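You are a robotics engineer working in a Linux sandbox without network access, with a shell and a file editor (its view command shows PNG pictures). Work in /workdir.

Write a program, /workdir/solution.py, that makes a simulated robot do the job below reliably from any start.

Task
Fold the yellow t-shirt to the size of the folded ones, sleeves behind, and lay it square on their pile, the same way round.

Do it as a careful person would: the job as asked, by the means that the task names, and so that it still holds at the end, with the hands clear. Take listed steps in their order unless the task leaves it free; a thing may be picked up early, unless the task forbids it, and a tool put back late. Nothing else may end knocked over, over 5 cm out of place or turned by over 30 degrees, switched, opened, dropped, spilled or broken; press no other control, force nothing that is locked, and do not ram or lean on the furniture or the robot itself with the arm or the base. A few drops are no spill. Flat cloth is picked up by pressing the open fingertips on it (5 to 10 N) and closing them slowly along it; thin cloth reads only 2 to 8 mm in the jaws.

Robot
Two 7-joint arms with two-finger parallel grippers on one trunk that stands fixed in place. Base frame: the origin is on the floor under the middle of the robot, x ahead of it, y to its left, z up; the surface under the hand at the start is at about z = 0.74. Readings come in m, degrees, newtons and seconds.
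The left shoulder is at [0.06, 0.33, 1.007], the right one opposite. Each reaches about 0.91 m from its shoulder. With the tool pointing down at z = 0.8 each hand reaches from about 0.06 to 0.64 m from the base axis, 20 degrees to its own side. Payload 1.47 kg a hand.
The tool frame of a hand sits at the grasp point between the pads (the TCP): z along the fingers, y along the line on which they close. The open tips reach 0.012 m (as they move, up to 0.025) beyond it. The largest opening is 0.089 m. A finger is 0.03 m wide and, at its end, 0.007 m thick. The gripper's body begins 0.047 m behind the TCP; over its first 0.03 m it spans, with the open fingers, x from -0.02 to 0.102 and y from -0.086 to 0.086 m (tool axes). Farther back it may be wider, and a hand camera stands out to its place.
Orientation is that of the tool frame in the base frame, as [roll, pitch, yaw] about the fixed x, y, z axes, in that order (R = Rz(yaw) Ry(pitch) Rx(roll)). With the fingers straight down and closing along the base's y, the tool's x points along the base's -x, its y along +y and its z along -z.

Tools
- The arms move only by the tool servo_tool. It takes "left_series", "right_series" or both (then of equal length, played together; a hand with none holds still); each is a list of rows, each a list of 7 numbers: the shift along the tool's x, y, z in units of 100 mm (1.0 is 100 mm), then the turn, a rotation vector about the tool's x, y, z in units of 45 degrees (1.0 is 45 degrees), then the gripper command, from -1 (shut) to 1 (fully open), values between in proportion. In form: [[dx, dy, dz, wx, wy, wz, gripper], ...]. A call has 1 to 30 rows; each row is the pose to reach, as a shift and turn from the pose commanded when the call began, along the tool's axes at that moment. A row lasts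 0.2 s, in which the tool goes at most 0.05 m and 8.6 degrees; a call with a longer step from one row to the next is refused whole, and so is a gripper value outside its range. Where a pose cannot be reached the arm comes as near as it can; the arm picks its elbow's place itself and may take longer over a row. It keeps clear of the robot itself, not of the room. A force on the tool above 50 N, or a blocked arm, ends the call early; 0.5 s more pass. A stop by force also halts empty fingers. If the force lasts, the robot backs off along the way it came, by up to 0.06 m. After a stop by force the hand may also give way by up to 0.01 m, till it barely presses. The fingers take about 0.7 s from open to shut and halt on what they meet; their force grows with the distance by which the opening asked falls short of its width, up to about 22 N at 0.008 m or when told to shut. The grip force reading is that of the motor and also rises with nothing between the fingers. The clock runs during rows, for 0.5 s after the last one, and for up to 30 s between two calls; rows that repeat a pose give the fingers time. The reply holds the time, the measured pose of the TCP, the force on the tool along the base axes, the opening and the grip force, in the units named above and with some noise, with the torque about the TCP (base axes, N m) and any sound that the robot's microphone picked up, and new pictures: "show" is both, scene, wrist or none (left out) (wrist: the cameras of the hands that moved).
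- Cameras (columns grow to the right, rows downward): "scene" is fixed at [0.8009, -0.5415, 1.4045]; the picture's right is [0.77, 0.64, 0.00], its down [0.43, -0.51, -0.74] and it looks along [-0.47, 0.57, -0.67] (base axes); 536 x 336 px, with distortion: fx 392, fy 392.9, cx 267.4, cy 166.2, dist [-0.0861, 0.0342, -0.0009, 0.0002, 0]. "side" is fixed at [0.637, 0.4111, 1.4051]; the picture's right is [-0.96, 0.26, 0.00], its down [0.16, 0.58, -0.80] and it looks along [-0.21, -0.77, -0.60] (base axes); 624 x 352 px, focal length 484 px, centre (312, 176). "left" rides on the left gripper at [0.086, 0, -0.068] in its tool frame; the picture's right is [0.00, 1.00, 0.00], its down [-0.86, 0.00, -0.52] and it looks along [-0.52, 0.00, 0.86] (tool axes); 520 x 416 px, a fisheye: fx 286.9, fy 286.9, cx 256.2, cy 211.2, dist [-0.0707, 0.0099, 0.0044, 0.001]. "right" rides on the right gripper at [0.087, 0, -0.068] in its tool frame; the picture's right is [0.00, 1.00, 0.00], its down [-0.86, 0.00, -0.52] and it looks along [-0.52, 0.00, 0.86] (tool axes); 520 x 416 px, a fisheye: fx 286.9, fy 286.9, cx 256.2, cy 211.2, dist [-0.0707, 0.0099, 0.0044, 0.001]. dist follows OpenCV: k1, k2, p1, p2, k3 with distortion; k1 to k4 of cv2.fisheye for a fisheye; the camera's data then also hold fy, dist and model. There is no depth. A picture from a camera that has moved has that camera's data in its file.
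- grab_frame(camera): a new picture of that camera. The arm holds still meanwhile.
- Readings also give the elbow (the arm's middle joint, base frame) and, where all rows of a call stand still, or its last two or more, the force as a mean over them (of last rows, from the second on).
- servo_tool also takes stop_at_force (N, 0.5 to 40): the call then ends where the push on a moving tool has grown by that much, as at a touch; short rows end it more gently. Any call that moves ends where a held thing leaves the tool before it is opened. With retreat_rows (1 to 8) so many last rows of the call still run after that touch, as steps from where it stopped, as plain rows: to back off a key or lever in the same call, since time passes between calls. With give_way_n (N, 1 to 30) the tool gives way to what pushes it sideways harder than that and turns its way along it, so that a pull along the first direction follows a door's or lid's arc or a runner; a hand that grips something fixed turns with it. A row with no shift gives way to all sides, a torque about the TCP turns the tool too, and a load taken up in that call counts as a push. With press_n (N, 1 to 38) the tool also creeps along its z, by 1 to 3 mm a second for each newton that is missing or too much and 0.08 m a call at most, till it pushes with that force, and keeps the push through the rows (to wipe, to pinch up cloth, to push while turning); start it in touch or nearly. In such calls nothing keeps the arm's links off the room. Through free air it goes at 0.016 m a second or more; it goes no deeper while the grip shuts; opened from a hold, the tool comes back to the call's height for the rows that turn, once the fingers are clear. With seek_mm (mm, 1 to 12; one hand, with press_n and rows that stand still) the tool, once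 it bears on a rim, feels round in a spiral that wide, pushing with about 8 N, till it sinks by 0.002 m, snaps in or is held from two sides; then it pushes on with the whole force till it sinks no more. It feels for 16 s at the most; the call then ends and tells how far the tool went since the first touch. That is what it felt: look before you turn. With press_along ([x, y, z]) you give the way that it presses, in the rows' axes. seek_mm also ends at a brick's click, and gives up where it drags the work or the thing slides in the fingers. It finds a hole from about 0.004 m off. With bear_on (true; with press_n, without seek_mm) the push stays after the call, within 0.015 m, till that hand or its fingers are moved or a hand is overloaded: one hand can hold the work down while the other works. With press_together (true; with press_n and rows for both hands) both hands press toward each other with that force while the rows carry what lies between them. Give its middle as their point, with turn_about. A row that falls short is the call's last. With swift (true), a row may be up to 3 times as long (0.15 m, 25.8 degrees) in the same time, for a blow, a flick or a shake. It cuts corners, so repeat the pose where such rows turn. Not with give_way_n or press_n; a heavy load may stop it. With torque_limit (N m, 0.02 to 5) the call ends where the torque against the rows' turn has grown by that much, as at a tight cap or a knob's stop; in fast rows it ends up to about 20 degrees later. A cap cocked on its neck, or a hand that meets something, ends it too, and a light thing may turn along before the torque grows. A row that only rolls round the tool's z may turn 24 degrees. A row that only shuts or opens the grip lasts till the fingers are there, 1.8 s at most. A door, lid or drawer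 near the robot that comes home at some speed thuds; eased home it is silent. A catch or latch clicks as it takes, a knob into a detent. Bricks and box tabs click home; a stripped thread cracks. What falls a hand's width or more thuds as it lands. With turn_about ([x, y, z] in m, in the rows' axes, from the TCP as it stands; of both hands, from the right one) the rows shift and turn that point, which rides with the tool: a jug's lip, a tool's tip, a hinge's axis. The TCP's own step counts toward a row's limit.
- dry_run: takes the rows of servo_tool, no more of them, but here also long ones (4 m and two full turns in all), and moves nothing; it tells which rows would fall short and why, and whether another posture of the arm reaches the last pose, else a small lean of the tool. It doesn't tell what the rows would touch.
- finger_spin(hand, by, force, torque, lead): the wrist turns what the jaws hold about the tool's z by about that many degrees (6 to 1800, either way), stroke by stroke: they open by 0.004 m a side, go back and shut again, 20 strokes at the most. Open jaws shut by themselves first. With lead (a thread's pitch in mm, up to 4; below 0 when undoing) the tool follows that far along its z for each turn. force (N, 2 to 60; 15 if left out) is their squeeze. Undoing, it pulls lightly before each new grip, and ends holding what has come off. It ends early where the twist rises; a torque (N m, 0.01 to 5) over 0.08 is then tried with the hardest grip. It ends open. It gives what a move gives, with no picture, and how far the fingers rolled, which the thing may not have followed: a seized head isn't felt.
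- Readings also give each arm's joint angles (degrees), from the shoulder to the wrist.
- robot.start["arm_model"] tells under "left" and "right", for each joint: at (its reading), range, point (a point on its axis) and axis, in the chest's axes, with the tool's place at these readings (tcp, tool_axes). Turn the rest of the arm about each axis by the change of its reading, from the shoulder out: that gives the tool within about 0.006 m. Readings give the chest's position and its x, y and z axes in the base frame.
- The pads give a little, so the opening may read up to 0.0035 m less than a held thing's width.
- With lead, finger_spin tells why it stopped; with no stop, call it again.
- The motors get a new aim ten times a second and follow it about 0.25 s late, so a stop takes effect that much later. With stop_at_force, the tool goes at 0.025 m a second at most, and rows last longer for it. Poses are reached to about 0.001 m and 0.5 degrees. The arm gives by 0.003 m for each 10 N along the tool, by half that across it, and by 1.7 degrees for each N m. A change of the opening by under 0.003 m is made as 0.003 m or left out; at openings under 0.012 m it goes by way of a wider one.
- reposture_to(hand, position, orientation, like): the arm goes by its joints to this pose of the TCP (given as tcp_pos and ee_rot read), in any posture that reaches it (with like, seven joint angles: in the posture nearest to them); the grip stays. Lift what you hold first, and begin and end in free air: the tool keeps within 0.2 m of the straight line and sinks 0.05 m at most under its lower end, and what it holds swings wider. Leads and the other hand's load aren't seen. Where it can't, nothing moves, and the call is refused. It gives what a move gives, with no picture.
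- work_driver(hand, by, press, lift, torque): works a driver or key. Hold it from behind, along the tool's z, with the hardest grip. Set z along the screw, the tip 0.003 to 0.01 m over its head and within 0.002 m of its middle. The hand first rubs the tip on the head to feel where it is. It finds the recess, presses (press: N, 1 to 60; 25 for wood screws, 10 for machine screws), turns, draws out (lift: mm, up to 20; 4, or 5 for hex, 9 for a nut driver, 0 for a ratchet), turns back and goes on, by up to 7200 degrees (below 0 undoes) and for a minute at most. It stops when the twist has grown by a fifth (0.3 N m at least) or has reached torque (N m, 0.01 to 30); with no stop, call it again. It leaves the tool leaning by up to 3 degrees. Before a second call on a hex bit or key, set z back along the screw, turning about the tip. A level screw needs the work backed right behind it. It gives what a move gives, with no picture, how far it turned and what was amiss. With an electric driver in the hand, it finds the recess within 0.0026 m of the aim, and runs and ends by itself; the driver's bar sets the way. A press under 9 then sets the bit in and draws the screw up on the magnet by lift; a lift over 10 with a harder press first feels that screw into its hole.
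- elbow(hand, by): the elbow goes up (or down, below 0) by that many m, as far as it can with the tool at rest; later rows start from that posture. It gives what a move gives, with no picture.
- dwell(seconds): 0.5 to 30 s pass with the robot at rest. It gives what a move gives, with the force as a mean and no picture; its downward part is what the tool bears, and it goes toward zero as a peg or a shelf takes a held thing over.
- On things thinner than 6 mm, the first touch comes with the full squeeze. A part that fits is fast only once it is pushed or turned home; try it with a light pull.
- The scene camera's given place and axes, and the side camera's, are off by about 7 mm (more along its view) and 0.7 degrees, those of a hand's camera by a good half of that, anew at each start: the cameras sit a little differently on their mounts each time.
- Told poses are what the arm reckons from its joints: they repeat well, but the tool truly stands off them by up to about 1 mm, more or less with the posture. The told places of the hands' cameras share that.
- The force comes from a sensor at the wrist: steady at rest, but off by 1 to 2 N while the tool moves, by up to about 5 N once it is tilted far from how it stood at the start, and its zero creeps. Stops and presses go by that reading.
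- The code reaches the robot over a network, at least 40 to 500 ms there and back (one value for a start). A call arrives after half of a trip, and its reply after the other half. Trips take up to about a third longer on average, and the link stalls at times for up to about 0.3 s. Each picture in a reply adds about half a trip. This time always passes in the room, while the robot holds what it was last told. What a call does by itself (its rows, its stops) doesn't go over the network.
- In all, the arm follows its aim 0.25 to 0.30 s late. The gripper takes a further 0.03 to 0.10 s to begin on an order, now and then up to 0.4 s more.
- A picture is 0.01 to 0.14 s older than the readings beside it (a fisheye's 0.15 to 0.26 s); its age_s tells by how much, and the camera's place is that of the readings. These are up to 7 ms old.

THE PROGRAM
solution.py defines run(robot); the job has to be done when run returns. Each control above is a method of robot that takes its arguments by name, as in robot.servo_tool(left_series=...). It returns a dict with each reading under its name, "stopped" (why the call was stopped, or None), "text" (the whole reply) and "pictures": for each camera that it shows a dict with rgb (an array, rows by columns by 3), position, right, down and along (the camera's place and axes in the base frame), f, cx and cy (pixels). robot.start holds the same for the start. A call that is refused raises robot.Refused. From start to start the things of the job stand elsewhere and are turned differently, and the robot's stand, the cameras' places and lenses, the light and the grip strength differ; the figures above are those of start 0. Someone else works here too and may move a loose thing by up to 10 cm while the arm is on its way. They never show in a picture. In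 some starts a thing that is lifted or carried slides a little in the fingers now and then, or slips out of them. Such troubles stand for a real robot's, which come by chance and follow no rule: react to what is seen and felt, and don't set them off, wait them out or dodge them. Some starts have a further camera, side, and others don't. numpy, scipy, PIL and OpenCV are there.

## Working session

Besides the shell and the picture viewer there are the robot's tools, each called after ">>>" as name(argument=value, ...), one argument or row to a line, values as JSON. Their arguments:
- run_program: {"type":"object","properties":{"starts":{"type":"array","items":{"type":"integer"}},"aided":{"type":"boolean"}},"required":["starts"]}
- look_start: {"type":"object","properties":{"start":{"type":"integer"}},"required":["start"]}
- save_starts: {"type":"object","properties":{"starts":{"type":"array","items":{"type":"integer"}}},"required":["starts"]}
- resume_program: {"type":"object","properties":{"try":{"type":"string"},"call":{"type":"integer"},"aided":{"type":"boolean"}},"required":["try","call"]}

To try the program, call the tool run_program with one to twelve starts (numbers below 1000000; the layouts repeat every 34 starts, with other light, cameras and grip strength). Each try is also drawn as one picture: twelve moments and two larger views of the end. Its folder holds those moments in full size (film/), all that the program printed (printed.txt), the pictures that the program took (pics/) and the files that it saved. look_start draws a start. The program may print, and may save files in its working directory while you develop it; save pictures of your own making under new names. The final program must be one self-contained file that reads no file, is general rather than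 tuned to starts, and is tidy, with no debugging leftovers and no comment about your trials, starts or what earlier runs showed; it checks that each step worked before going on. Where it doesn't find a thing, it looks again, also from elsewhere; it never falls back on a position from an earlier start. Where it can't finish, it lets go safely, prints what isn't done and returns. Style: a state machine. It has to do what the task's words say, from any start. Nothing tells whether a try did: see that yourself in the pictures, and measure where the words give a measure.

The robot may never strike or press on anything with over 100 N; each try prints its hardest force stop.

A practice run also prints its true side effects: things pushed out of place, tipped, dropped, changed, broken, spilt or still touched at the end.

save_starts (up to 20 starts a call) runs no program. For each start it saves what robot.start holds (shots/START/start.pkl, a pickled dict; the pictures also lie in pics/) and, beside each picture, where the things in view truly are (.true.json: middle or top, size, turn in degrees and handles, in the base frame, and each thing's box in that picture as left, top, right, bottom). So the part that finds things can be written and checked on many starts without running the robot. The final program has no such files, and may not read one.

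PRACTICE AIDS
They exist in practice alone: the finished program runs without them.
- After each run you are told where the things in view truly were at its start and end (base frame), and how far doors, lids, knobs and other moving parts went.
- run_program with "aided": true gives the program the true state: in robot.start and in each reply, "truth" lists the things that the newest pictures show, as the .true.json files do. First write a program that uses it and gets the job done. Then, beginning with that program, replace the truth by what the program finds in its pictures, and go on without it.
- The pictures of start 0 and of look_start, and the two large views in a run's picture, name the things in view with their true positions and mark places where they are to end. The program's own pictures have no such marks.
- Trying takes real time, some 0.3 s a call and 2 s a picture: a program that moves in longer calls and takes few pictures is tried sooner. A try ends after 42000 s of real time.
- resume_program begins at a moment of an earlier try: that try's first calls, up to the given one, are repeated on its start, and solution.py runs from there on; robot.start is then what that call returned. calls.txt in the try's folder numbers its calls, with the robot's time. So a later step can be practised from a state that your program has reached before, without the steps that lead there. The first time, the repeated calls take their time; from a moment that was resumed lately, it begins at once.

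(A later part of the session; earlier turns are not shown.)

```bash
cd /workdir && cat vision.py dev.py
```

```text
from core import *

# ---------------------------------------------------------------- seeing

TABLE = 0.74
GRIPPER_IN_PICTURE = np.array([[0, 416], [0, 325], [70, 300], [108, 232], [160, 232], [182, 300], [170, 348], [342, 348],
                               [330, 300], [352, 232], [404, 232], [442, 300], [520, 325], [520, 416]], np.int32)
HALF_SHIRT = np.array([[0.0, 0.156], [0.25, 0.156], [0.25, 0.19], [0.335, 0.235], [0.39, 0.135], [0.423, 0.057], [0.432, 0.046],
                       [0.428, 0.0]])
SHIRT = np.vstack([HALF_SHIRT, HALF_SHIRT[-2::-1] * [1, -1]])
SHIRT_LENGTH, HALF_BODY, ARMPIT = 0.432, 0.156, 0.25


def project(picture, points):
    """The columns and rows at which a hand's fisheye camera sees these points."""
    x, y, z = ((points - picture["position"]) @ picture[axis] for axis in ("right", "down", "along"))
    r = np.hypot(x, y) + 1e-9
    angle = np.arctan2(r, z)
    bent = angle * (1 + sum(k * angle ** (2 * i + 2) for i, k in enumerate(picture["dist"]))) / r
    return np.float32(picture["cx"] + picture["f"] * bent * x), np.float32(picture["cy"] + picture["fy"] * bent * y)


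def mount_error(picture):
    """How far a hand's camera sits off its told place (right, down), from where it sees the open fingertips."""
    sin, cos = np.sin(np.radians(CAMERA_TILT)), np.cos(np.radians(CAMERA_TILT))
    axes = np.array([[0.0, 1.0, 0.0], [-cos, 0.0, -sin], [-sin, 0.0, cos]])
    camera = {**picture, "position": CAMERA_AT, "right": axes[0], "down": axes[1], "along": axes[2]}
    edges = [((-15, 45.5, -10), (-15, 45.5, 12), (0, -1, 0)), ((-15, 45.5, 12), (15, 45.5, 12), (0, -1, 0)),
             ((15, 47, 12), (15, 51, 12), (1, 0, 0.6)), ((15, 53, 12), (15, 53, -2), (0, 1, 0))]
    rim, out = (np.vstack([part, part * [1, -1, 1]]) / 1000 for part in (
        np.vstack([np.linspace(a, b, 8) for a, b, _ in edges]), np.repeat([e[2] for e in edges], 8, axis=0)))
    shifts = np.mgrid[-0.008:0.008:41j, -0.008:0.008:41j].reshape(2, -1).T
    rim = rim - (shifts @ axes[:2])[:, None]
    light = np.log(picture["rgb"].mean(axis=2, dtype=np.float32) + 30)
    outside, inside = (cv2.remap(light, *project(camera, rim + s * 0.7 * out), cv2.INTER_LINEAR) for s in (1, -1))
    contrast = (outside - inside).mean(axis=1)
    return shifts[np.argmax(contrast)] if contrast.max() > 0.2 else np.zeros(2)


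def table_colour(picture):
    """The table's redness and blueness in a picture that it fills for the most part."""
    r, g, b = np.float32(picture["rgb"][20:230, 100:420]).reshape(-1, 3).T + 4
    warm = (r > 1.03 * g) & (g > b)
    return np.median(np.log(r / g)[warm]), np.median((b / g)[warm])


def along_outline(points, gap):
    """Points at even gaps along a closed outline."""
    ring = np.vstack([points, points[:1]])
    run = np.r_[0, np.cumsum(np.linalg.norm(np.diff(ring, axis=0), axis=1))]
    marks = np.arange(0, run[-1], gap)
    return np.stack([np.interp(marks, run, ring[:, k]) for k in (0, 1)], axis=1)


def disc(cells):
    return cv2.getStructuringElement(cv2.MORPH_ELLIPSE, (cells, cells))


class Frame:
    """An origin on the table with an axis `u` and, to its left, an axis `v`."""

    def __init__(self, origin, angle):
        self.origin, self.angle = np.array(origin, float), float(angle)
        self.u = direction(angle)
        self.v = normal(self.u)

    def place(self, uv):
        return self.origin + np.asarray(uv) @ np.array([self.u, self.v])

    def local(self, xy):
        return (np.asarray(xy) - self.origin) @ np.array([self.u, self.v]).T

    def outside(self, xy, size):
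        """How far these places lie outside a rectangle of that size round the origin."""
        return np.linalg.norm(np.maximum(np.abs(self.local(xy)) - size / 2, 0), axis=-1)


class View:
    """A picture laid flat on a level plane as a grid of cells, with colours taken against the table's."""

    def __init__(self, picture, z, centre, half=0.4, cell=0.002):
        self.low, self.cell, self.z = np.asarray(centre) - half, cell, z
        steps = np.arange(0, 2 * half, cell)
        self.xy = self.low + np.stack(np.meshgrid(steps, steps, indexing="ij"), axis=-1)
        pixels = project(picture, np.dstack([self.xy, np.full(self.xy.shape[:2], z)]))
        usable = cv2.circle(np.zeros(picture["rgb"].shape[:2], np.uint8), (int(picture["cx"]), int(picture["cy"])), 268, 1, -1)
        cv2.fillPoly(usable, [GRIPPER_IN_PICTURE], 0)
        self.seen = cv2.erode(cv2.remap(usable, *pixels, cv2.INTER_NEAREST), disc(5)) > 0
        self.rgb = cv2.remap(np.float32(picture["rgb"]), *pixels, cv2.INTER_LINEAR)
        r, g, b = np.moveaxis(cv2.GaussianBlur(self.rgb, (0, 0), 0.002 / cell) + 4, 2, 0)
        red, blue = picture["table colour"]
        for _ in range(2):
            self.red, self.blue = np.log(r / g) - red, b / g / blue
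            wood = self.seen & (np.abs(self.red) < 0.13) & (np.abs(self.blue - 1) < 0.2)
            if wood.sum() > 500:
                red, blue = red + np.median(self.red[wood]), blue * np.median(self.blue[wood])
        self.light = g / np.median(g[wood if wood.sum() > 500 else self.seen])
        self.print_colour = self.seen & (self.red > 0.28)

    def read(self, layer, xy):
        """The layer's values at these places."""
        cells = np.moveaxis((np.asarray(xy) - self.low) / self.cell, -1, 0)
        return map_coordinates(layer, cells, order=1, mode="nearest")

    def patches(self, colour, least):
        """The patches with at least so many square metres of that colour, each with the print on it, the biggest first."""
        mask = cv2.morphologyEx(np.uint8(colour | self.print_colour), cv2.MORPH_CLOSE, disc(3))
        count, labels = cv2.connectedComponents(cv2.morphologyEx(mask, cv2.MORPH_OPEN, disc(3)))
        areas = np.bincount(labels[colour], minlength=count + 1)[1:] * self.cell ** 2
        return (Patch(self, labels == 1 + k) for k in np.argsort(-areas) if areas[k] > least)

    def yellow(self):
        return self.seen & (self.blue < 0.78) & (np.abs(self.red) < 0.28) & (self.light > 0.3)

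    def shirt(self):
        sure = self.yellow()
        if sure.sum() * self.cell ** 2 < 0.006:
            return None
        level = 0.55 + 0.45 * np.median(self.blue[sure])
        return next(self.patches(self.seen & (self.blue < level) & (self.red > -0.2) & (self.light > 0.15), 0.006), None)

    def pile_top(self):
        tops = self.patches(self.seen & (self.red < -0.3) & (self.blue < 1.5) & (self.light > 0.25), 0.015)
        return next((top for top in tops if top.shows_print), None)

    def bare(self):
        """The cells that show the bare table."""
        return self.seen & (np.abs(self.red) < 0.13) & (np.abs(self.blue - 1) < 0.2) & (self.light > 0.4)


class Patch:
    """A piece of cloth as seen in a view."""

    def __init__(self, view, mask):
        ring = max(cv2.findContours(np.uint8(mask), cv2.RETR_EXTERNAL, cv2.CHAIN_APPROX_NONE)[0], key=cv2.contourArea)
        self.view, self.mask = view, cv2.drawContours(np.zeros(mask.shape, np.uint8), [ring], 0, 1, -1) > 0
        self.cells = view.xy[self.mask]
        self.centre, self.area = self.cells.mean(axis=0), len(self.cells) * view.cell ** 2
        self.outline = along_outline(view.low + ring[:, 0, ::-1] * view.cell, 0.002)
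        self.length = 2 * cv2.minEnclosingCircle(ring)[1] * view.cell
        inner, outer = (cv2.distanceTransform(np.uint8(m), cv2.DIST_L2, 5) for m in (self.mask, ~self.mask))
        self.depth_map = (inner - outer) * view.cell
        self.print_cells = view.xy[self.mask & view.print_colour]
        self.shows_print = len(self.print_cells) * view.cell ** 2 > 2e-4
        self.cut_off = (cv2.dilate(np.uint8(self.mask), disc(5)) > view.seen).sum() * view.cell > 0.06

    def depth(self, xy):
        """How far these places lie inside the outline."""
        return self.view.read(self.depth_map, xy)

    def near(self, xy, radius):
        return self.cells[np.linalg.norm(self.cells - xy, axis=1) < radius]

    def still_there(self, picture, xy):
        """Whether a new picture shows the cloth round that place as this one does."""
        view = View(picture, self.view.z, xy, 0.2)
        depth, near = self.depth(view.xy), np.linalg.norm(view.xy - xy, axis=2) < 0.06
        changed = (view.bare() & (depth > 0.01)) | (view.yellow() & (depth < -0.01))
        return np.sum(changed & near) <= 0.2 * np.sum((view.bare() | view.yellow()) & near)

    def corners(self):
        """The outline's jutting corners, each as its tip, the way into the cloth and its angle."""
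        kernel = np.float32(disc(2 * round(0.035 / self.view.cell) + 1))
        angles = 360 * self.view.read(cv2.filter2D(np.float32(self.mask), -1, kernel / kernel.sum()), self.outline)
        corners = []
        for angle, tip in sorted(zip(angles, self.outline), key=lambda c: c[0]):
            if angle < 145 and all(np.linalg.norm(tip - c[0]) > 0.05 for c in corners):
                corners.append((tip, unit(self.near(tip, 0.05).mean(axis=0) - tip), angle))
        return corners

    def box(self, frame):
        """The lowest and the highest (u, v) of the cloth in that frame."""
        points = frame.local(self.outline)
        return points.min(axis=0), points.max(axis=0)


def fit_flat_shirt(cloth, edge):
    """The frame (hem's middle, towards the collar) in which the outline of the flat shirt's body best fits the cloth,
    and how much of that outline it then matches. The sleeves may lie as they like, and so may what hangs over the table's edge."""
    rim = along_outline(SHIRT, 0.008)
    rim = rim[(rim[:, 0] < ARMPIT - 0.02) | (np.abs(rim[:, 1]) < 0.13)]
    middle = np.array([0.215, 0.0])

    def frame(p):
        return Frame(p[:2] - direction(p[2]) * middle[0], p[2])

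    def misfit(p, soft):
        places = frame(p).place(rim)
        gaps = cloth.depth(places) - np.clip(p[3], -0.002, 0.006)
        gaps = np.where(gaps < 0, np.minimum(0, gaps + np.clip(edge - places[:, 0], 0, 0.04)), gaps)
        return np.mean(gaps ** 2 / (gaps ** 2 + soft ** 2))

    starts = sorted((np.r_[cloth.centre, a, 0.0] for a in range(-180, 180, 10)), key=lambda p: misfit(p, 0.03))
    fits = []
    for p in starts[:4]:
        for soft in (0.025, 0.008):
            simplex = np.vstack([p, p + np.diag([0.01, 0.01, 4.0, 0.002])])
            p = minimize(misfit, p, args=(soft,), method="Nelder-Mead",
                         options={"initial_simplex": simplex, "xatol": 0.05, "fatol": 1e-4}).x
        fits.append((misfit(p, 0.012), frame(p)))
    error, best = min(fits, key=lambda fit: fit[0])
    return best, 1 - error


def stitching(cloth):
    """For each point of the outline, how clearly a line of stitches runs along inside it; plain cloth gives about 1."""
    view, smooth = cloth.view, gaussian_filter1d(cloth.outline, 5, axis=0, mode="wrap")
    along = np.roll(smooth, -1, axis=0) - np.roll(smooth, 1, axis=0)
    inward = along[:, ::-1] * [-1, 1] / (np.linalg.norm(along, axis=1, keepdims=True) + 1e-9)
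    inward *= np.sign(cloth.depth(smooth + 0.01 * inward).mean())
    places = smooth[:, None] + np.arange(0, 0.06, 0.001)[:, None] * inward[:, None]
    shade = gaussian_filter1d(view.read(np.log(view.rgb @ [1, 1, 2] + 8), places), 3, axis=0, mode="wrap")
    groove = np.minimum(shade[:, :-6], shade[:, 6:]) - shade[:, 3:-3]
    return groove[:, :27].max(axis=1) / max(np.percentile(groove[:, 27:].max(axis=1), 40), 0.004)


def find_hem(cloth):
    """The longest straight, stitched stretch of the outline, as its frame (middle, into the cloth) and its length;
    no frame if there is none longer than a cuff."""
    outline, stitched = cloth.outline, np.clip(stitching(cloth) / 2 - 0.7, 0, 1)
    bends = cv2.approxPolyDP(np.float32(outline), 0.005, True)[:, 0]
    best = (0.0, None, 0.0)
    for i, j in itertools.permutations([np.linalg.norm(outline - bend, axis=1).argmin() for bend in bends], 2):
        stretch = np.arange(i, j if j > i else j + len(outline)) % len(outline)
        length, frame = np.linalg.norm(outline[j] - outline[i]), Frame((outline[i] + outline[j]) / 2, heading(outline[j] - outline[i]) + 90)
        if 0.15 < length < 0.335 and stitched[stretch].mean() > 0.35 and np.ptp(frame.local(outline[stretch])[:, 0]) < 0.012 + 0.03 * length:
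            if cloth.depth(frame.place([[0.025, 0]]))[0] < 0:
                frame = Frame(frame.origin, frame.angle + 180)
            best = max(best, (length * (0.1 + stitched[stretch].mean()), frame, length), key=lambda found: found[0])
    return best[1:]


def find_sleeves(cloth, hem, held):
    """The corners that jut out farthest to the right and to the left of the upper body, seen from the hem;
    places that were last held count for less. None if there are no two such corners."""
    corners = [corner for corner in cloth.corners() if hem.local(corner[0])[0] > 0.11]

    def jut(side, tip):
        return side * hem.local(tip)[1] - 0.04 * any(np.linalg.norm(tip - place) < 0.05 for place in held)

    sleeves = [max(corners, key=lambda corner: jut(side, corner[0])) for side in (-1, 1) if corners]
    return sleeves if sleeves and hem.v @ (sleeves[1][0] - sleeves[0][0]) > 0.22 else None


def fit_folded(patch):
    """The frame (middle, towards the collar) and the length and width of a folded shirt that shows its print."""
    towards = heading(patch.centre - patch.print_cells.mean(axis=0))
    frame = Frame(patch.centre, towards)
    for _ in range(3):
        points, (low, high) = frame.local(patch.outline), patch.box(frame)
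        sides = points[np.abs(points[:, 0] - (low[0] + high[0]) / 2) < 0.3 * (high[0] - low[0])]
        slope = np.mean([np.polyfit(*sides[s * sides[:, 1] > 0].T, 1)[0] for s in (1, -1)])
        frame = Frame(patch.centre, frame.angle + np.degrees(np.arctan(slope)))
    low, high = patch.box(frame)
    return Frame(frame.place((low + high) / 2), frame.angle), high - low


def find_on_table(pictures):
    """The shirt's middle and the pile's in pictures of the whole table, each None if it is not in view."""
    shirts = [View(picture, TABLE, (0.6, 0.0), 0.8, 0.004).shirt() for picture in pictures]
    tops = [View(picture, TABLE + 0.05, (0.6, 0.0), 0.8, 0.004).pile_top() for picture in pictures]
    return [max(filter(None, patches), key=lambda patch: patch.area).centre if any(patches) else None for patches in (shirts, tops)]


class Table:
    """The table's near edge and the room between the things on it, the shirt and the pile aside."""

    def __init__(self, pictures, pile, pile_size):
        views = [View(picture, TABLE, (0.6, 0.0), 0.8, 0.004) for picture in pictures]
        self.view, x, y = views[0], views[0].xy[:, 0, 0], views[0].xy[0, :, 1]
        free = np.any([view.bare() for view in views], axis=0)
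        for shirt in filter(None, (view.shirt() for view in views)):
            free |= shirt.depth_map > -0.02
        ahead = np.abs(y + 0.1) < 0.25
        seen = np.any([view.seen for view in views], axis=0)
        self.edge = x[(free[:, ahead].sum(axis=1) <= 0.5 * seen[:, ahead].sum(axis=1)) & (x < 0.5)].max()
        free[x < self.edge + 0.015] = True
        free |= pile.outside(self.view.xy, pile_size) < 0.09
        free = cv2.morphologyEx(np.uint8(free), cv2.MORPH_CLOSE, disc(3))
        self.room_map = cv2.distanceTransform(free, cv2.DIST_L2, 5) * self.view.cell

    def room(self, xy):
        """How far the worst of these places is from anything that stands on the table."""
        return float(self.view.read(self.room_map, xy).min())
"development helpers: logging wrapper and truth access"
import time,os,json,builtins,numpy as np
def print(*a,**k):
    with open("log.txt","a") as o: builtins.print(*a,file=o)
class TimeUp(Exception):pass
class Logged:
    def __init__(s,robot,limit=1e9):
        s.limit=limit
        s.r=robot;s.start=robot.start;s.Refused=robot.Refused;s.t0=time.time();s.n=0;s.truth={};s.eat(robot.start)
    def eat(s,r):
        for t in r.get('truth') or []: s.truth[t['name']]=t
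    @property
    def shirt(s): return s.truth['yellow t-shirt']
    def __getattr__(s,name):
        def call(**k):
            if time.time()-s.t0>s.limit: raise TimeUp()
            s.n+=1;r=getattr(s.r,name)(**k);s.eat(r)
            if name=='dry_run':
                if 'every row' not in r['text']: print(f'#{s.n} dry:',r['text'][:330],flush=True)
            elif name=='grab_frame': print(f'#{s.n} pic',k['camera'],flush=True)
            else:
                extra=[l for l in r['text'].split('\n') if not l.startswith(('clock','left_','right_','chest','left joints','right joints','truth'))]
                f=lambda v,d=3:'('+','.join(f'{x:.{d}f}' for x in v)+')'
                print(f"#{s.n} [{r['clock']:.1f}|{time.time()-s.t0:.0f}]",*[f"{h[0]}{f(r[h+'_tcp_pos'])} w{r[h+'_grip_width']*1000:.1f} F{f(r[h+'_contact_force'],1)} j{f(np.array(r[h+'_joint angles'])[[0,2,6]],0)}" for h in('left','right') if h+'_series' in k or name!='servo_tool'],*[e[:200] for e in extra],flush=True)
            if r.get('truth') and r.get('pictures'):
                for t in r['truth']:
                    if t['name'].startswith(('yellow','folded teal')):
                        with open('truth.jsonl','a') as o:o.write(json.dumps({'call':s.n,'clock':r.get('clock'),'cams':list(r['pictures']),**t})+'\n')
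            return r
        return call
def start_number():
    return int(os.environ.get('MOCK_START') or os.getcwd().split('start')[-1].split('_')[0])

def drive(run,robot,minutes):
    import traceback
    try: run(Logged(robot,minutes*60))
    except TimeUp: print('TIME UP')
    except Exception: print(traceback.format_exc())
```

```bash
cd /workdir && cat core.py; cat tools/digest.sh tools/brief.sh
```

```text
import itertools

import numpy as np
import cv2
from scipy.ndimage import gaussian_filter1d, map_coordinates
from scipy.optimize import minimize
from scipy.spatial.transform import Rotation

HANDS = ("left", "right")
SIDE = {"left": 1, "right": -1}
SHOULDER = {"left": np.array([0.06, 0.33, 1.007]), "right": np.array([0.06, -0.33, 1.007])}
PARK = {"left": np.array([0.27, 0.50, 1.13]), "right": np.array([0.27, -0.50, 1.13])}
WRIST_BACK, WRIST_SIDE, ARM_RANGE = 0.247, 0.076, (0.165, 0.638)
OPEN = 0.089
DOWN = np.diag([-1.0, 1.0, -1.0])
CAMERA_AT = np.array([0.086, 0.0, -0.068])
CAMERA_TILT = 31.2


def unit(v):
    v = np.asarray(v, float)
    return v / (np.linalg.norm(v) + 1e-12)


def heading(v):
    return float(np.degrees(np.arctan2(v[1], v[0])))


def direction(deg):
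    return np.array([np.cos(np.radians(deg)), np.sin(np.radians(deg))])


def normal(v):
    return np.array([-v[1], v[0]])


def wrap(deg):
    return (deg + 180.0) % 360.0 - 180.0


def at(xy, z):
    return np.array([xy[0], xy[1], z], float)


def tip_length(width):
    """How far the fingertips reach beyond the TCP at this opening."""
    return np.sqrt(0.055 ** 2 - (width / 2 - 0.009) ** 2) - 0.030


class Pose:
    """A hand's place, its yaw (the heading of the side without the camera), the lean of
    its fingers from the vertical (a level vector, in degrees) and its opening."""

    def __init__(self, p, yaw, lean=(0.0, 0.0), width=OPEN):
        self.p, self.yaw = np.array(p, float), float(yaw)
        self.lean, self.width = np.array(lean, float), float(width)

    @property
    def R(self):
        tilt, turn = (cv2.Rodrigues(np.radians(axis))[0] for axis in ([self.lean[1], -self.lean[0], 0.0], [0.0, 0.0, self.yaw]))
        return tilt @ turn @ DOWN

    @property
    def tip(self):
        return self.p + self.R[:, 2] * tip_length(self.width)

    def but(self, **changes):
        return Pose(**{"p": self.p, "yaw": self.yaw, "lean": self.lean, "width": self.width, **changes})

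    def moved(self, shift):
        return self.but(p=self.p + shift)

    def towards(self, other, f):
        return Pose(self.p + f * (other.p - self.p), self.yaw + f * (other.yaw - self.yaw),
                    self.lean + f * (other.lean - self.lean), other.width)

    @staticmethod
    def read(reply, hand, near_yaw, width):
        R = Rotation.from_euler("xyz", reply[hand + "_ee_rot"], degrees=True).as_matrix()
        lean = unit(R[:2, 2]) * np.degrees(np.arccos(np.clip(-R[2, 2], -1, 1)))
        upright = Pose((0, 0, 0), 0, lean).R @ DOWN
        yaw = heading(-(upright.T @ R)[:2, 0])
        return Pose(reply[hand + "_tcp_pos"], near_yaw + wrap(yaw - near_yaw), lean, width)


def azimuth(hand, p):
    return heading(np.asarray(p)[:2] - SHOULDER[hand][:2])


def middle_yaw(hand, p):
    """The yaw at which the last joint is in the middle of its range."""
    return azimuth(hand, p) + (180.0 if hand == "left" else -180.0)


def own_yaw(hand, p, yaw):
    middle = middle_yaw(hand, p)
    return middle + wrap(yaw - middle)


def twist(hand, p, yaw):
    """By how many degrees the last joint comes near an end of its range."""
    return max(0.0, abs(yaw - middle_yaw(hand, p)) - 120)


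def stretch(hand, pose):
    """The distance from the shoulder to the wrist."""
    axis = pose.R[:, 2]
    v = pose.p - WRIST_BACK * axis - SHOULDER[hand]
    along = v @ axis
    return float(np.hypot(along, np.linalg.norm(v - along * axis) - WRIST_SIDE))


def camera_pose(hand, eye, yaw, tilt):
    """The pose that puts the hand's camera at `eye`, looking `tilt` degrees towards `yaw`."""
    pose = Pose(eye, own_yaw(hand, eye, yaw), direction(yaw) * (tilt - CAMERA_TILT))
    return pose.moved(-pose.R @ CAMERA_AT)


def fingers_at(tip, yaw, lean, width, finger=0):
    """The pose with the lowest point of the fingertips at the height of `tip`, and over it
    the middle between them, or the pad of the finger on the tool's +y or -y side."""
    pose = Pose((0, 0, 0), yaw, lean, width)
    R, reach = pose.R, tip_length(width)
    p = tip - R @ np.array([0.0, finger * width / 2, reach])
    p[2] = tip[2] - R[2, 2] * reach + 0.013 * abs(R[2, 0]) + (width / 2 + 0.006) * abs(R[2, 1])
    return pose.but(p=p)


def in_range(hand, pose):
    return ARM_RANGE[0] <= stretch(hand, pose) <= ARM_RANGE[1]


def reaching(hand, tip, yaw, lean=(0.0, 0.0), width=0.0):
    """The fingertips at `tip`, leaned as little more to or from the shoulder as the arm's range needs;
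    None if there is no such lean."""
    way = direction(azimuth(hand, tip))
    if stretch(hand, fingers_at(tip, yaw, lean, width)) < ARM_RANGE[0]:
        way = -way
    poses = (fingers_at(tip, yaw, np.add(lean, way * angle), width) for angle in range(0, 110, 2))
    return next((pose for pose in poses if in_range(hand, pose) and np.hypot(*pose.lean) <= 75), None)


def parked(hand):
    return Pose(PARK[hand], middle_yaw(hand, PARK[hand]))


def joined(*stations):
    """The hands' ways through these stations, each of which gives a pose for every hand."""
    return {hand: [station[hand] for station in stations] for hand in stations[0]}


class Arms:
    """Moves the hands through poses given in the base frame."""

    def __init__(self, robot):
        self.robot, self.reply = robot, dict(robot.start)
        self.pose = {}
        for hand in HANDS:
            width = self.reply[hand + "_grip_width"]
            width = 0.0 if width < 0.02 else width
            self.pose[hand] = Pose.read(self.reply, hand, 0.0, width)

    def force(self, hand):
        return np.array(self.reply[hand + "_contact_force"])

    def width(self, hand):
        return self.reply[hand + "_grip_width"]

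    def rows(self, hand, poses):
        p0, R0 = self.pose[hand].p, self.pose[hand].R
        return [[*map(float, R0.T @ (q.p - p0) * 10),
                 *map(float, Rotation.from_matrix(R0.T @ q.R).as_rotvec(degrees=True) / 45),
                 float(np.clip(2 * q.width / OPEN - 1, -1, 1))] for q in poses]

    def fill(self, ways, step, turn):
        """Cuts the hands' ways, played together, into rows of at most that step and turn."""
        count = max(len(way) for way in ways.values())
        ways = {h: [self.pose[h]] + way + way[-1:] * (count - len(way)) for h, way in ways.items()}
        steps = np.broadcast_to(step, count)
        paths = {h: [] for h in ways}
        for i in range(count):
            n = 1
            for way in ways.values():
                a, b = way[i], way[i + 1]
                angle = np.hypot(b.yaw - a.yaw, np.linalg.norm(b.lean - a.lean))
                n = max(n, int(np.ceil(max(np.linalg.norm(b.p - a.p) / steps[i], angle / turn))))
            for h, way in ways.items():
                paths[h] += [way[i].towards(way[i + 1], (k + 1) / n) for k in range(n)]
        return paths

    def blocked(self, ways):
        """Whether the hands could not follow these ways."""
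        if any(pose is None for way in ways.values() for pose in way):
            return True
        paths = self.fill(ways, 0.4, 100.0)
        return "fall short" in self.robot.dry_run(**{h + "_series": self.rows(h, path[:30]) for h, path in paths.items()})["text"]

    def move(self, ways, step=0.045, turn=8.0, hold=0, **options):
        """Plays the ways; true if the hands arrived."""
        ways = {h: list(way) if isinstance(way, (list, tuple)) else [way] for h, way in ways.items()}
        if any(pose is None for way in ways.values() for pose in way):
            return False
        paths = {h: path + path[-1:] * hold for h, path in self.fill(ways, step, turn).items()}
        while True:
            part = {h: path[:self.call_length(paths)] for h, path in paths.items()}
            reply = self.robot.servo_tool(**{h + "_series": self.rows(h, path) for h, path in part.items()}, **options)
            self.reply.update({"pictures": {}, **reply})
            arrived = all([self.note(h, path) for h, path in part.items()]) and not reply["stopped"]
            paths = {h: path[len(part[h]):] for h, path in paths.items()}
            if not arrived or not any(paths.values()):
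                return arrived

    def call_length(self, paths):
        """So many rows go into one call: 30 at most, and less than half a turn."""
        for k in range(1, 30):
            if any(k >= len(path) or abs(path[k].yaw - self.pose[h].yaw) > 160 for h, path in paths.items()):
                return k
        return 30

    def note(self, hand, path):
        """Keeps track of the commanded pose; under load it is not the measured one."""
        aim = path[-1]
        here = np.array(self.reply[hand + "_tcp_pos"])
        nearest = min(path[::-1], key=lambda q: np.linalg.norm(q.p - here))
        read = Pose.read(self.reply, hand, nearest.yaw, aim.width)
        arrived = np.linalg.norm(read.p - aim.p) < 0.012 and abs(read.yaw - aim.yaw) < 6
        pressing = arrived and not self.reply["stopped"] and self.force(hand)[2] > 2.5
        self.pose[hand] = aim if pressing else read
        return arrived

    def wound_up(self, hand):
        """Whether the shoulder's joints have drifted far from the posture with the elbow up."""
        joints = self.reply[hand + "_joint angles"]
        return abs(joints[0]) > 110 or abs(joints[2]) > 45

    def reposture(self, hand, pose):
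        """Goes to the pose by the joints, ending with the elbow up and the wrist untwisted."""
        turn = 1.0 if hand == "right" else -1.0
        like = [turn * azimuth(hand, pose.p), -20.0, 0.0, 115.0, 0.0, 85.0, 0.0]
        rpy = Rotation.from_matrix(pose.R).as_euler("xyz", degrees=True)
        self.reply.update(self.robot.reposture_to(hand=hand, position=pose.p.tolist(), orientation=rpy.tolist(), like=like))
        self.pose[hand] = Pose.read(self.reply, hand, pose.yaw, self.pose[hand].width)
grep -hE "===|TROUBLE|^lay|^carry|not folded|^fold|Error|File|MOVE" $@ | sed -E "s/\{'left.*//;s/[][]//g;s/\b0\././g;s/  */ /g;s/^lay //;s/^fold //;s/^corners/C/;s/^sleeves/S/;s/^turn/T/;s/^hem/H/;s/ $//" | cut -c1-${W:-70} | tr '\n' '|' | sed 's/=== start /\n/g' | cut -c1-${L:-230}
# brief.sh RUN [starts]: one line per event
r=$1; shift
for d in $(if [ $# = 0 ]; then ls -d /workdir/runs/${r}_start*; else for n in $@; do echo /workdir/runs/${r}_start$n; done; fi); do echo "== ${d##*/} $(head -1 $d/log.txt | tr -d "' " | cut -c1-90)"; grep -E "^(assess|taut|TROUBLE|strip|packet|result|TIME|The shirt|Trace|[A-Za-z]*Error|note)" $d/log.txt | sed -e 's/array//g;s/  */ /g;s/\[ /[/g;s/ \]/]/g;s/0\./\./g;s/^assess fit/A/;s/ print / /;s/hem .*area/a/' | cut -c1-125 | tr '\n' '|'; echo; done
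```

>>> run_program(
  starts=[66,100,67,34,52,60,64,40,61,47,37,55],
  aided=true,
)

```text
start 66: the program ran to its end; ended at 405 s after 146 calls; force stops 0; side effects: wash tee is still touched; picture: runs/015_start66/film.png
truly, at the start (base frame, m): yellow t-shirt middle [0.611, 0.149, 0.766], its own corners (two of the hem, then the upper outer ends) [[0.626, 0.137, 0.741], [0.611, 0.202, 0.741], [0.6, 0.243, 0.745], [0.653, 0.059, 0.741]], the middle of its top edge [0.644, 0.259, 0.741], 24% lying open; caddy stopper middle [0.48, -0.41, 0.75], turned -90.0 degrees; folded teal t-shirt middle [0.586, 0.507, 0.792], turned -62.0 degrees
truly, at the end (base frame, m): yellow t-shirt middle [0.51, 0.049, 0.749], its own corners (two of the hem, then the upper outer ends) [[0.704, 0.047, 0.755], [0.715, 0.027, 0.752], [0.421, 0.097, 0.77], [0.444, 0.079, 0.753]], the middle of its top edge [0.307, 0.04, 0.744], 52% lying open; folded cream t-shirt middle [0.584, 0.502, 0.771], turned -60.0 degrees; folded blue t-shirt middle [0.592, 0.5, 0.75], turned -63.0 degrees; folded teal t-shirt middle [0.586, 0.507, 0.792], turned -62.0 degrees

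start 100: the program ran to its end; ended at 323 s after 118 calls; force stops 0; side effects: none; picture: runs/015_start100/film.png
truly, at the start (base frame, m): yellow t-shirt middle [0.611, 0.149, 0.766], its own corners (two of the hem, then the upper outer ends) [[0.626, 0.137, 0.741], [0.611, 0.202, 0.741], [0.6, 0.243, 0.745], [0.653, 0.059, 0.741]], the middle of its top edge [0.644, 0.259, 0.741], 24% lying open; caddy stopper middle [0.48, -0.41, 0.75], turned -90.0 degrees; folded teal t-shirt middle [0.586, 0.507, 0.792], turned -62.0 degrees; bamboo tongs middle [0.58, -0.46, 0.748], turned -102.0 degrees
truly, at the end (base frame, m): yellow t-shirt middle [0.556, 0.471, 0.825], its own corners (two of the hem, then the upper outer ends) [[0.48, 0.529, 0.816], [0.571, 0.352, 0.76], [0.548, 0.422, 0.808], [0.52, 0.467, 0.812]], the middle of its top edge [0.621, 0.444, 0.804], 21% lying open; porcelain jug middle [0.376, -0.487, 0.774], turned -130.0 degrees; small tea caddy middle [0.37, -0.575, 0.77], turned -90.0 degrees; small tea cup middle [0.47, -0.575, 0.758], turned -90.0 degrees; small tea cup middle [0.485, -0.49, 0.758], turned -90.0 degrees; caddy stopper middle [0.48, -0.41, 0.75], turned -90.0 degrees

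start 67: the program ran to its end; ended at 319 s after 123 calls; force stops 0; side effects: none; picture: runs/015_start67/film.png
truly, at the start (base frame, m): yellow t-shirt middle [0.55, 0.085, 0.766], its own corners (two of the hem, then the upper outer ends) [[0.564, 0.072, 0.741], [0.556, 0.138, 0.741], [0.55, 0.18, 0.745], [0.581, -0.008, 0.741]], the middle of its top edge [0.596, 0.191, 0.741], 24% lying open; folded teal t-shirt middle [0.668, 0.39, 0.792], turned -91.0 degrees; folded cream t-shirt middle [0.668, 0.39, 0.771], turned -90.0 degrees; caddy stopper middle [0.53, -0.46, 0.75], turned -90.0 degrees; folded blue t-shirt middle [0.673, 0.382, 0.75], turned -93.0 degrees
truly, at the end (base frame, m): yellow t-shirt middle [0.661, 0.392, 0.816], its own corners (two of the hem, then the upper outer ends) [[0.742, 0.468, 0.804], [0.746, 0.283, 0.816], [0.69, 0.365, 0.808], [0.694, 0.416, 0.813]], the middle of its top edge [0.789, 0.378, 0.801], 32% lying open; porcelain jug middle [0.426, -0.537, 0.774], turned -130.0 degrees; small tea caddy middle [0.42, -0.625, 0.77], turned -90.0 degrees

start 34: the program ran to its end; ended at 352 s after 121 calls; force stops 0; side effects: none; picture: runs/015_start34/film.png
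truly, at the start (base frame, m): yellow t-shirt middle [0.635, -0.174, 0.766], its own corners (two of the hem, then the upper outer ends) [[0.653, -0.18, 0.741], [0.618, -0.123, 0.741], [0.596, -0.088, 0.745], [0.703, -0.246, 0.741]], the middle of its top edge [0.633, -0.059, 0.741], 24% lying open; folded teal t-shirt middle [0.679, 0.262, 0.792], turned -59.0 degrees; folded cream t-shirt middle [0.677, 0.257, 0.771], turned -58.0 degrees; folded blue t-shirt middle [0.685, 0.255, 0.75], turned -61.0 degrees
truly, at the end (base frame, m): yellow t-shirt middle [0.667, 0.253, 0.815], its own corners (two of the hem, then the upper outer ends) [[0.69, 0.393, 0.808], [0.791, 0.22, 0.807], [0.692, 0.236, 0.807], [0.722, 0.268, 0.821]], the middle of its top edge [0.774, 0.312, 0.804], 33% lying open

start 52: the program ran to its end; ended at 408 s after 156 calls; force stops 0; side effects: wash tee is still touched; picture: runs/015_start52/film.png
truly, at the start (base frame, m): yellow t-shirt middle [0.526, 0.084, 0.766], its own corners (two of the hem, then the upper outer ends) [[0.545, 0.081, 0.741], [0.5, 0.13, 0.741], [0.471, 0.161, 0.745], [0.606, 0.025, 0.741]], the middle of its top edge [0.503, 0.196, 0.741], 24% lying open; folded teal t-shirt middle [0.517, 0.413, 0.792], turned -56.0 degrees; caddy stopper middle [0.43, -0.46, 0.75], turned -90.0 degrees; folded cream t-shirt middle [0.515, 0.408, 0.771], turned -55.0 degrees
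truly, at the end (base frame, m): yellow t-shirt middle [0.492, 0.001, 0.746], its own corners (two of the hem, then the upper outer ends) [[0.697, -0.141, 0.76], [0.694, 0.151, 0.768], [0.402, 0.165, 0.741], [0.4, -0.16, 0.741]], the middle of its top edge [0.301, 0.006, 0.742], 87% lying open; folded blue t-shirt middle [0.524, 0.407, 0.75], turned -58.0 degrees; folded teal t-shirt middle [0.517, 0.413, 0.792], turned -56.0 degrees; folded cream t-shirt middle [0.515, 0.408, 0.771], turned -55.0 degrees; leaflet middle [0.75, -0.472, 0.873], turned -94.0 degrees; bamboo tongs middle [0.53, -0.51, 0.748], turned -102.0 degrees; caddy stopper middle [0.43, -0.46, 0.75], turned -90.0 degrees

start 60: the program ran to its end; ended at 430 s after 187 calls; force stops 3, the hardest at 74 N; side effects: wash tee is still touched; picture: runs/015_start60/film.png
truly, at the start (base frame, m): yellow t-shirt middle [0.653, -0.248, 0.766], its own corners (two of the hem, then the upper outer ends) [[0.67, -0.255, 0.741], [0.64, -0.196, 0.741], [0.621, -0.158, 0.745], [0.714, -0.325, 0.741]], the middle of its top edge [0.66, -0.133, 0.741], 24% lying open; folded teal t-shirt middle [0.602, 0.14, 0.792], turned -94.0 degrees; folded cream t-shirt middle [0.6, 0.138, 0.771], turned -93.0 degrees; folded blue t-shirt middle [0.606, 0.13, 0.75], turned -96.0 degrees
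truly, at the end (base frame, m): yellow t-shirt middle [0.311, -0.356, 0.975], its own corners (two of the hem, then the upper outer ends) [[0.252, -0.194, 1.18], [0.367, -0.504, 1.185], [0.407, -0.521, 0.848], [0.271, -0.186, 0.834]], the middle of its top edge [0.309, -0.359, 0.78], 11% lying open

start 64: the program ran to its end; ended at 304 s after 95 calls; force stops 0; side effects: none; picture: runs/015_start64/film.png
truly, at the start (base frame, m): yellow t-shirt middle [0.655, -0.3, 0.766], its own corners (two of the hem, then the upper outer ends) [[0.672, -0.308, 0.741], [0.645, -0.247, 0.741], [0.627, -0.209, 0.745], [0.713, -0.38, 0.741]], the middle of its top edge [0.667, -0.185, 0.741], 24% lying open; folded teal t-shirt middle [0.519, 0.107, 0.792], turned -114.0 degrees; folded cream t-shirt middle [0.516, 0.109, 0.771], turned -112.0 degrees; folded blue t-shirt middle [0.519, 0.104, 0.75], turned -115.0 degrees; caddy stopper middle [0.53, -0.76, 0.75], turned -90.0 degrees
truly, at the end (base frame, m): yellow t-shirt middle [0.487, -0.361, 0.757], its own corners (two of the hem, then the upper outer ends) [[0.549, -0.252, 0.742], [0.601, -0.298, 0.741], [0.477, -0.374, 0.78], [0.587, -0.384, 0.753]], the middle of its top edge [0.422, -0.476, 0.754], 29% lying open; caddy stopper middle [0.53, -0.76, 0.75], turned -90.0 degrees; porcelain jug middle [0.426, -0.837, 0.774], turned -130.0 degrees; small tea cup middle [0.535, -0.84, 0.758], turned -90.0 degrees; bamboo tongs middle [0.63, -0.81, 0.748], turned -102.0 degrees

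start 40: the program ran to its end; ended at 285 s after 104 calls; force stops 0; side effects: none; picture: runs/015_start40/film.png
truly, at the start (base frame, m): yellow t-shirt middle [0.614, -0.045, 0.766], its own corners (two of the hem, then the upper outer ends) [[0.63, -0.056, 0.741], [0.611, 0.008, 0.741], [0.598, 0.048, 0.745], [0.66, -0.133, 0.741]], the middle of its top edge [0.642, 0.066, 0.741], 24% lying open; folded teal t-shirt middle [0.58, 0.321, 0.792], turned -105.0 degrees; folded cream t-shirt middle [0.577, 0.316, 0.771], turned -104.0 degrees; folded blue t-shirt middle [0.582, 0.311, 0.75], turned -107.0 degrees; caddy stopper middle [0.58, -0.51, 0.75], turned -90.0 degrees
truly, at the end (base frame, m): yellow t-shirt middle [0.56, 0.328, 0.815], its own corners (two of the hem, then the upper outer ends) [[0.688, 0.379, 0.808], [0.617, 0.197, 0.794], [0.562, 0.305, 0.812], [0.557, 0.288, 0.822]], the middle of its top edge [0.675, 0.293, 0.804], 32% lying open; porcelain jug middle [0.476, -0.587, 0.774], turned -130.0 degrees

start 61: the program ran to its end; ended at 411 s after 149 calls; force stops 0; side effects: wash tee is still touched; picture: runs/015_start61/film.png
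truly, at the start (base frame, m): yellow t-shirt middle [0.608, -0.149, 0.766], its own corners (two of the hem, then the upper outer ends) [[0.623, -0.161, 0.741], [0.611, -0.095, 0.741], [0.603, -0.054, 0.745], [0.645, -0.24, 0.741]], the middle of its top edge [0.648, -0.041, 0.741], 24% lying open; folded teal t-shirt middle [0.57, 0.205, 0.792], turned -59.0 degrees; folded cream t-shirt middle [0.568, 0.2, 0.771], turned -57.0 degrees; folded blue t-shirt middle [0.577, 0.199, 0.75], turned -60.0 degrees
truly, at the end (base frame, m): yellow t-shirt middle [0.494, -0.196, 0.753], its own corners (two of the hem, then the upper outer ends) [[0.392, -0.207, 0.743], [0.436, -0.252, 0.75], [0.486, -0.182, 0.775], [0.527, -0.184, 0.761]], the middle of its top edge [0.386, -0.228, 0.742], 23% lying open; folded cream t-shirt middle [0.568, 0.2, 0.771], turned -57.0 degrees; folded blue t-shirt middle [0.577, 0.199, 0.75], turned -60.0 degrees; folded teal t-shirt middle [0.57, 0.205, 0.792], turned -59.0 degrees; bamboo tongs middle [0.68, -0.66, 0.748], turned -102.0 degrees

start 47: the program ran to its end; ended at 396 s after 143 calls; force stops 0; side effects: wash tee is still touched; picture: runs/015_start47/film.png
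truly, at the start (base frame, m): yellow t-shirt middle [0.566, -0.034, 0.766], its own corners (two of the hem, then the upper outer ends) [[0.585, -0.035, 0.741], [0.535, 0.01, 0.741], [0.503, 0.037, 0.745], [0.651, -0.084, 0.741]], the middle of its top edge [0.531, 0.075, 0.741], 24% lying open
truly, at the end (base frame, m): yellow t-shirt middle [0.44, -0.066, 0.749], its own corners (two of the hem, then the upper outer ends) [[0.535, -0.051, 0.758], [0.357, 0.19, 0.767], [0.622, 0.058, 0.743], [0.361, -0.284, 0.767]], the middle of its top edge [0.548, -0.182, 0.746], 58% lying open; caddy stopper middle [0.53, -0.56, 0.75], turned -90.0 degrees; folded cream t-shirt middle [0.663, 0.322, 0.771], turned -93.0 degrees; folded blue t-shirt middle [0.669, 0.314, 0.75], turned -96.0 degrees; folded teal t-shirt middle [0.665, 0.324, 0.792], turned -94.0 degrees; porcelain jug middle [0.426, -0.637, 0.774], turned -130.0 degrees; small tea cup middle [0.535, -0.64, 0.758], turned -90.0 degrees; bamboo tongs middle [0.63, -0.61, 0.748], turned -102.0 degrees

start 37: the program ran to its end; ended at 415 s after 144 calls; force stops 0; side effects: wash tee is still touched; picture: runs/015_start37/film.png
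truly, at the start (base frame, m): yellow t-shirt middle [0.558, -0.082, 0.766], its own corners (two of the hem, then the upper outer ends) [[0.577, -0.086, 0.741], [0.536, -0.034, 0.741], [0.509, -0.001, 0.745], [0.633, -0.146, 0.741]], the middle of its top edge [0.543, 0.032, 0.741], 24% lying open; folded teal t-shirt middle [0.565, 0.345, 0.792], turned -113.0 degrees; folded cream t-shirt middle [0.562, 0.347, 0.771], turned -112.0 degrees; folded blue t-shirt middle [0.565, 0.341, 0.75], turned -114.0 degrees
truly, at the end (base frame, m): yellow t-shirt middle [0.348, 0.008, 0.747], its own corners (two of the hem, then the upper outer ends) [[0.525, -0.1, 0.742], [0.277, -0.259, 0.752], [0.468, -0.02, 0.755], [0.407, 0.154, 0.765]], the middle of its top edge [0.302, 0.178, 0.753], 55% lying open; caddy stopper middle [0.43, -0.56, 0.75], turned -90.0 degrees; porcelain jug middle [0.326, -0.637, 0.774], turned -130.0 degrees; small tea cup middle [0.435, -0.64, 0.758], turned -90.0 degrees; bamboo tongs middle [0.53, -0.61, 0.748], turned -102.0 degrees; folded blue t-shirt middle [0.565, 0.341, 0.75], turned -114.0 degrees; folded teal t-shirt middle [0.565, 0.345, 0.792], turned -113.0 degrees; folded cream t-shirt middle [0.562, 0.347, 0.771], turned -112.0 degrees

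start 55: the program ran to its end; ended at 235 s after 99 calls; force stops 0; side effects: none; picture: runs/015_start55/film.png
truly, at the start (base frame, m): yellow t-shirt middle [0.497, 0.112, 0.766], its own corners (two of the hem, then the upper outer ends) [[0.515, 0.106, 0.741], [0.479, 0.163, 0.741], [0.456, 0.198, 0.745], [0.565, 0.041, 0.741]], the middle of its top edge [0.493, 0.227, 0.741], 24% lying open; caddy stopper middle [0.43, -0.46, 0.75], turned -90.0 degrees; folded teal t-shirt middle [0.472, 0.423, 0.792], turned -112.0 degrees; folded cream t-shirt middle [0.469, 0.424, 0.771], turned -111.0 degrees; bamboo tongs middle [0.53, -0.51, 0.748], turned -102.0 degrees; folded blue t-shirt middle [0.472, 0.419, 0.75], turned -113.0 degrees
truly, at the end (base frame, m): yellow t-shirt middle [0.476, 0.42, 0.822], its own corners (two of the hem, then the upper outer ends) [[0.59, 0.417, 0.813], [0.55, 0.317, 0.808], [0.508, 0.375, 0.81], [0.503, 0.451, 0.819]], the middle of its top edge [0.552, 0.366, 0.813], 25% lying open; porcelain jug middle [0.326, -0.537, 0.774], turned -130.0 degrees; small tea caddy middle [0.32, -0.625, 0.77], turned -90.0 degrees; folded teal t-shirt middle [0.472, 0.423, 0.792], turned -112.0 degrees; small tea cup middle [0.435, -0.54, 0.758], turned -90.0 degrees; folded cream t-shirt middle [0.469, 0.424, 0.771], turned -111.0 degrees; caddy stopper middle [0.43, -0.46, 0.75], turned -90.0 degrees; small tea cup middle [0.42, -0.625, 0.758], turned -90.0 degrees; folded blue t-shirt middle [0.472, 0.419, 0.75], turned -113.0 degrees
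```

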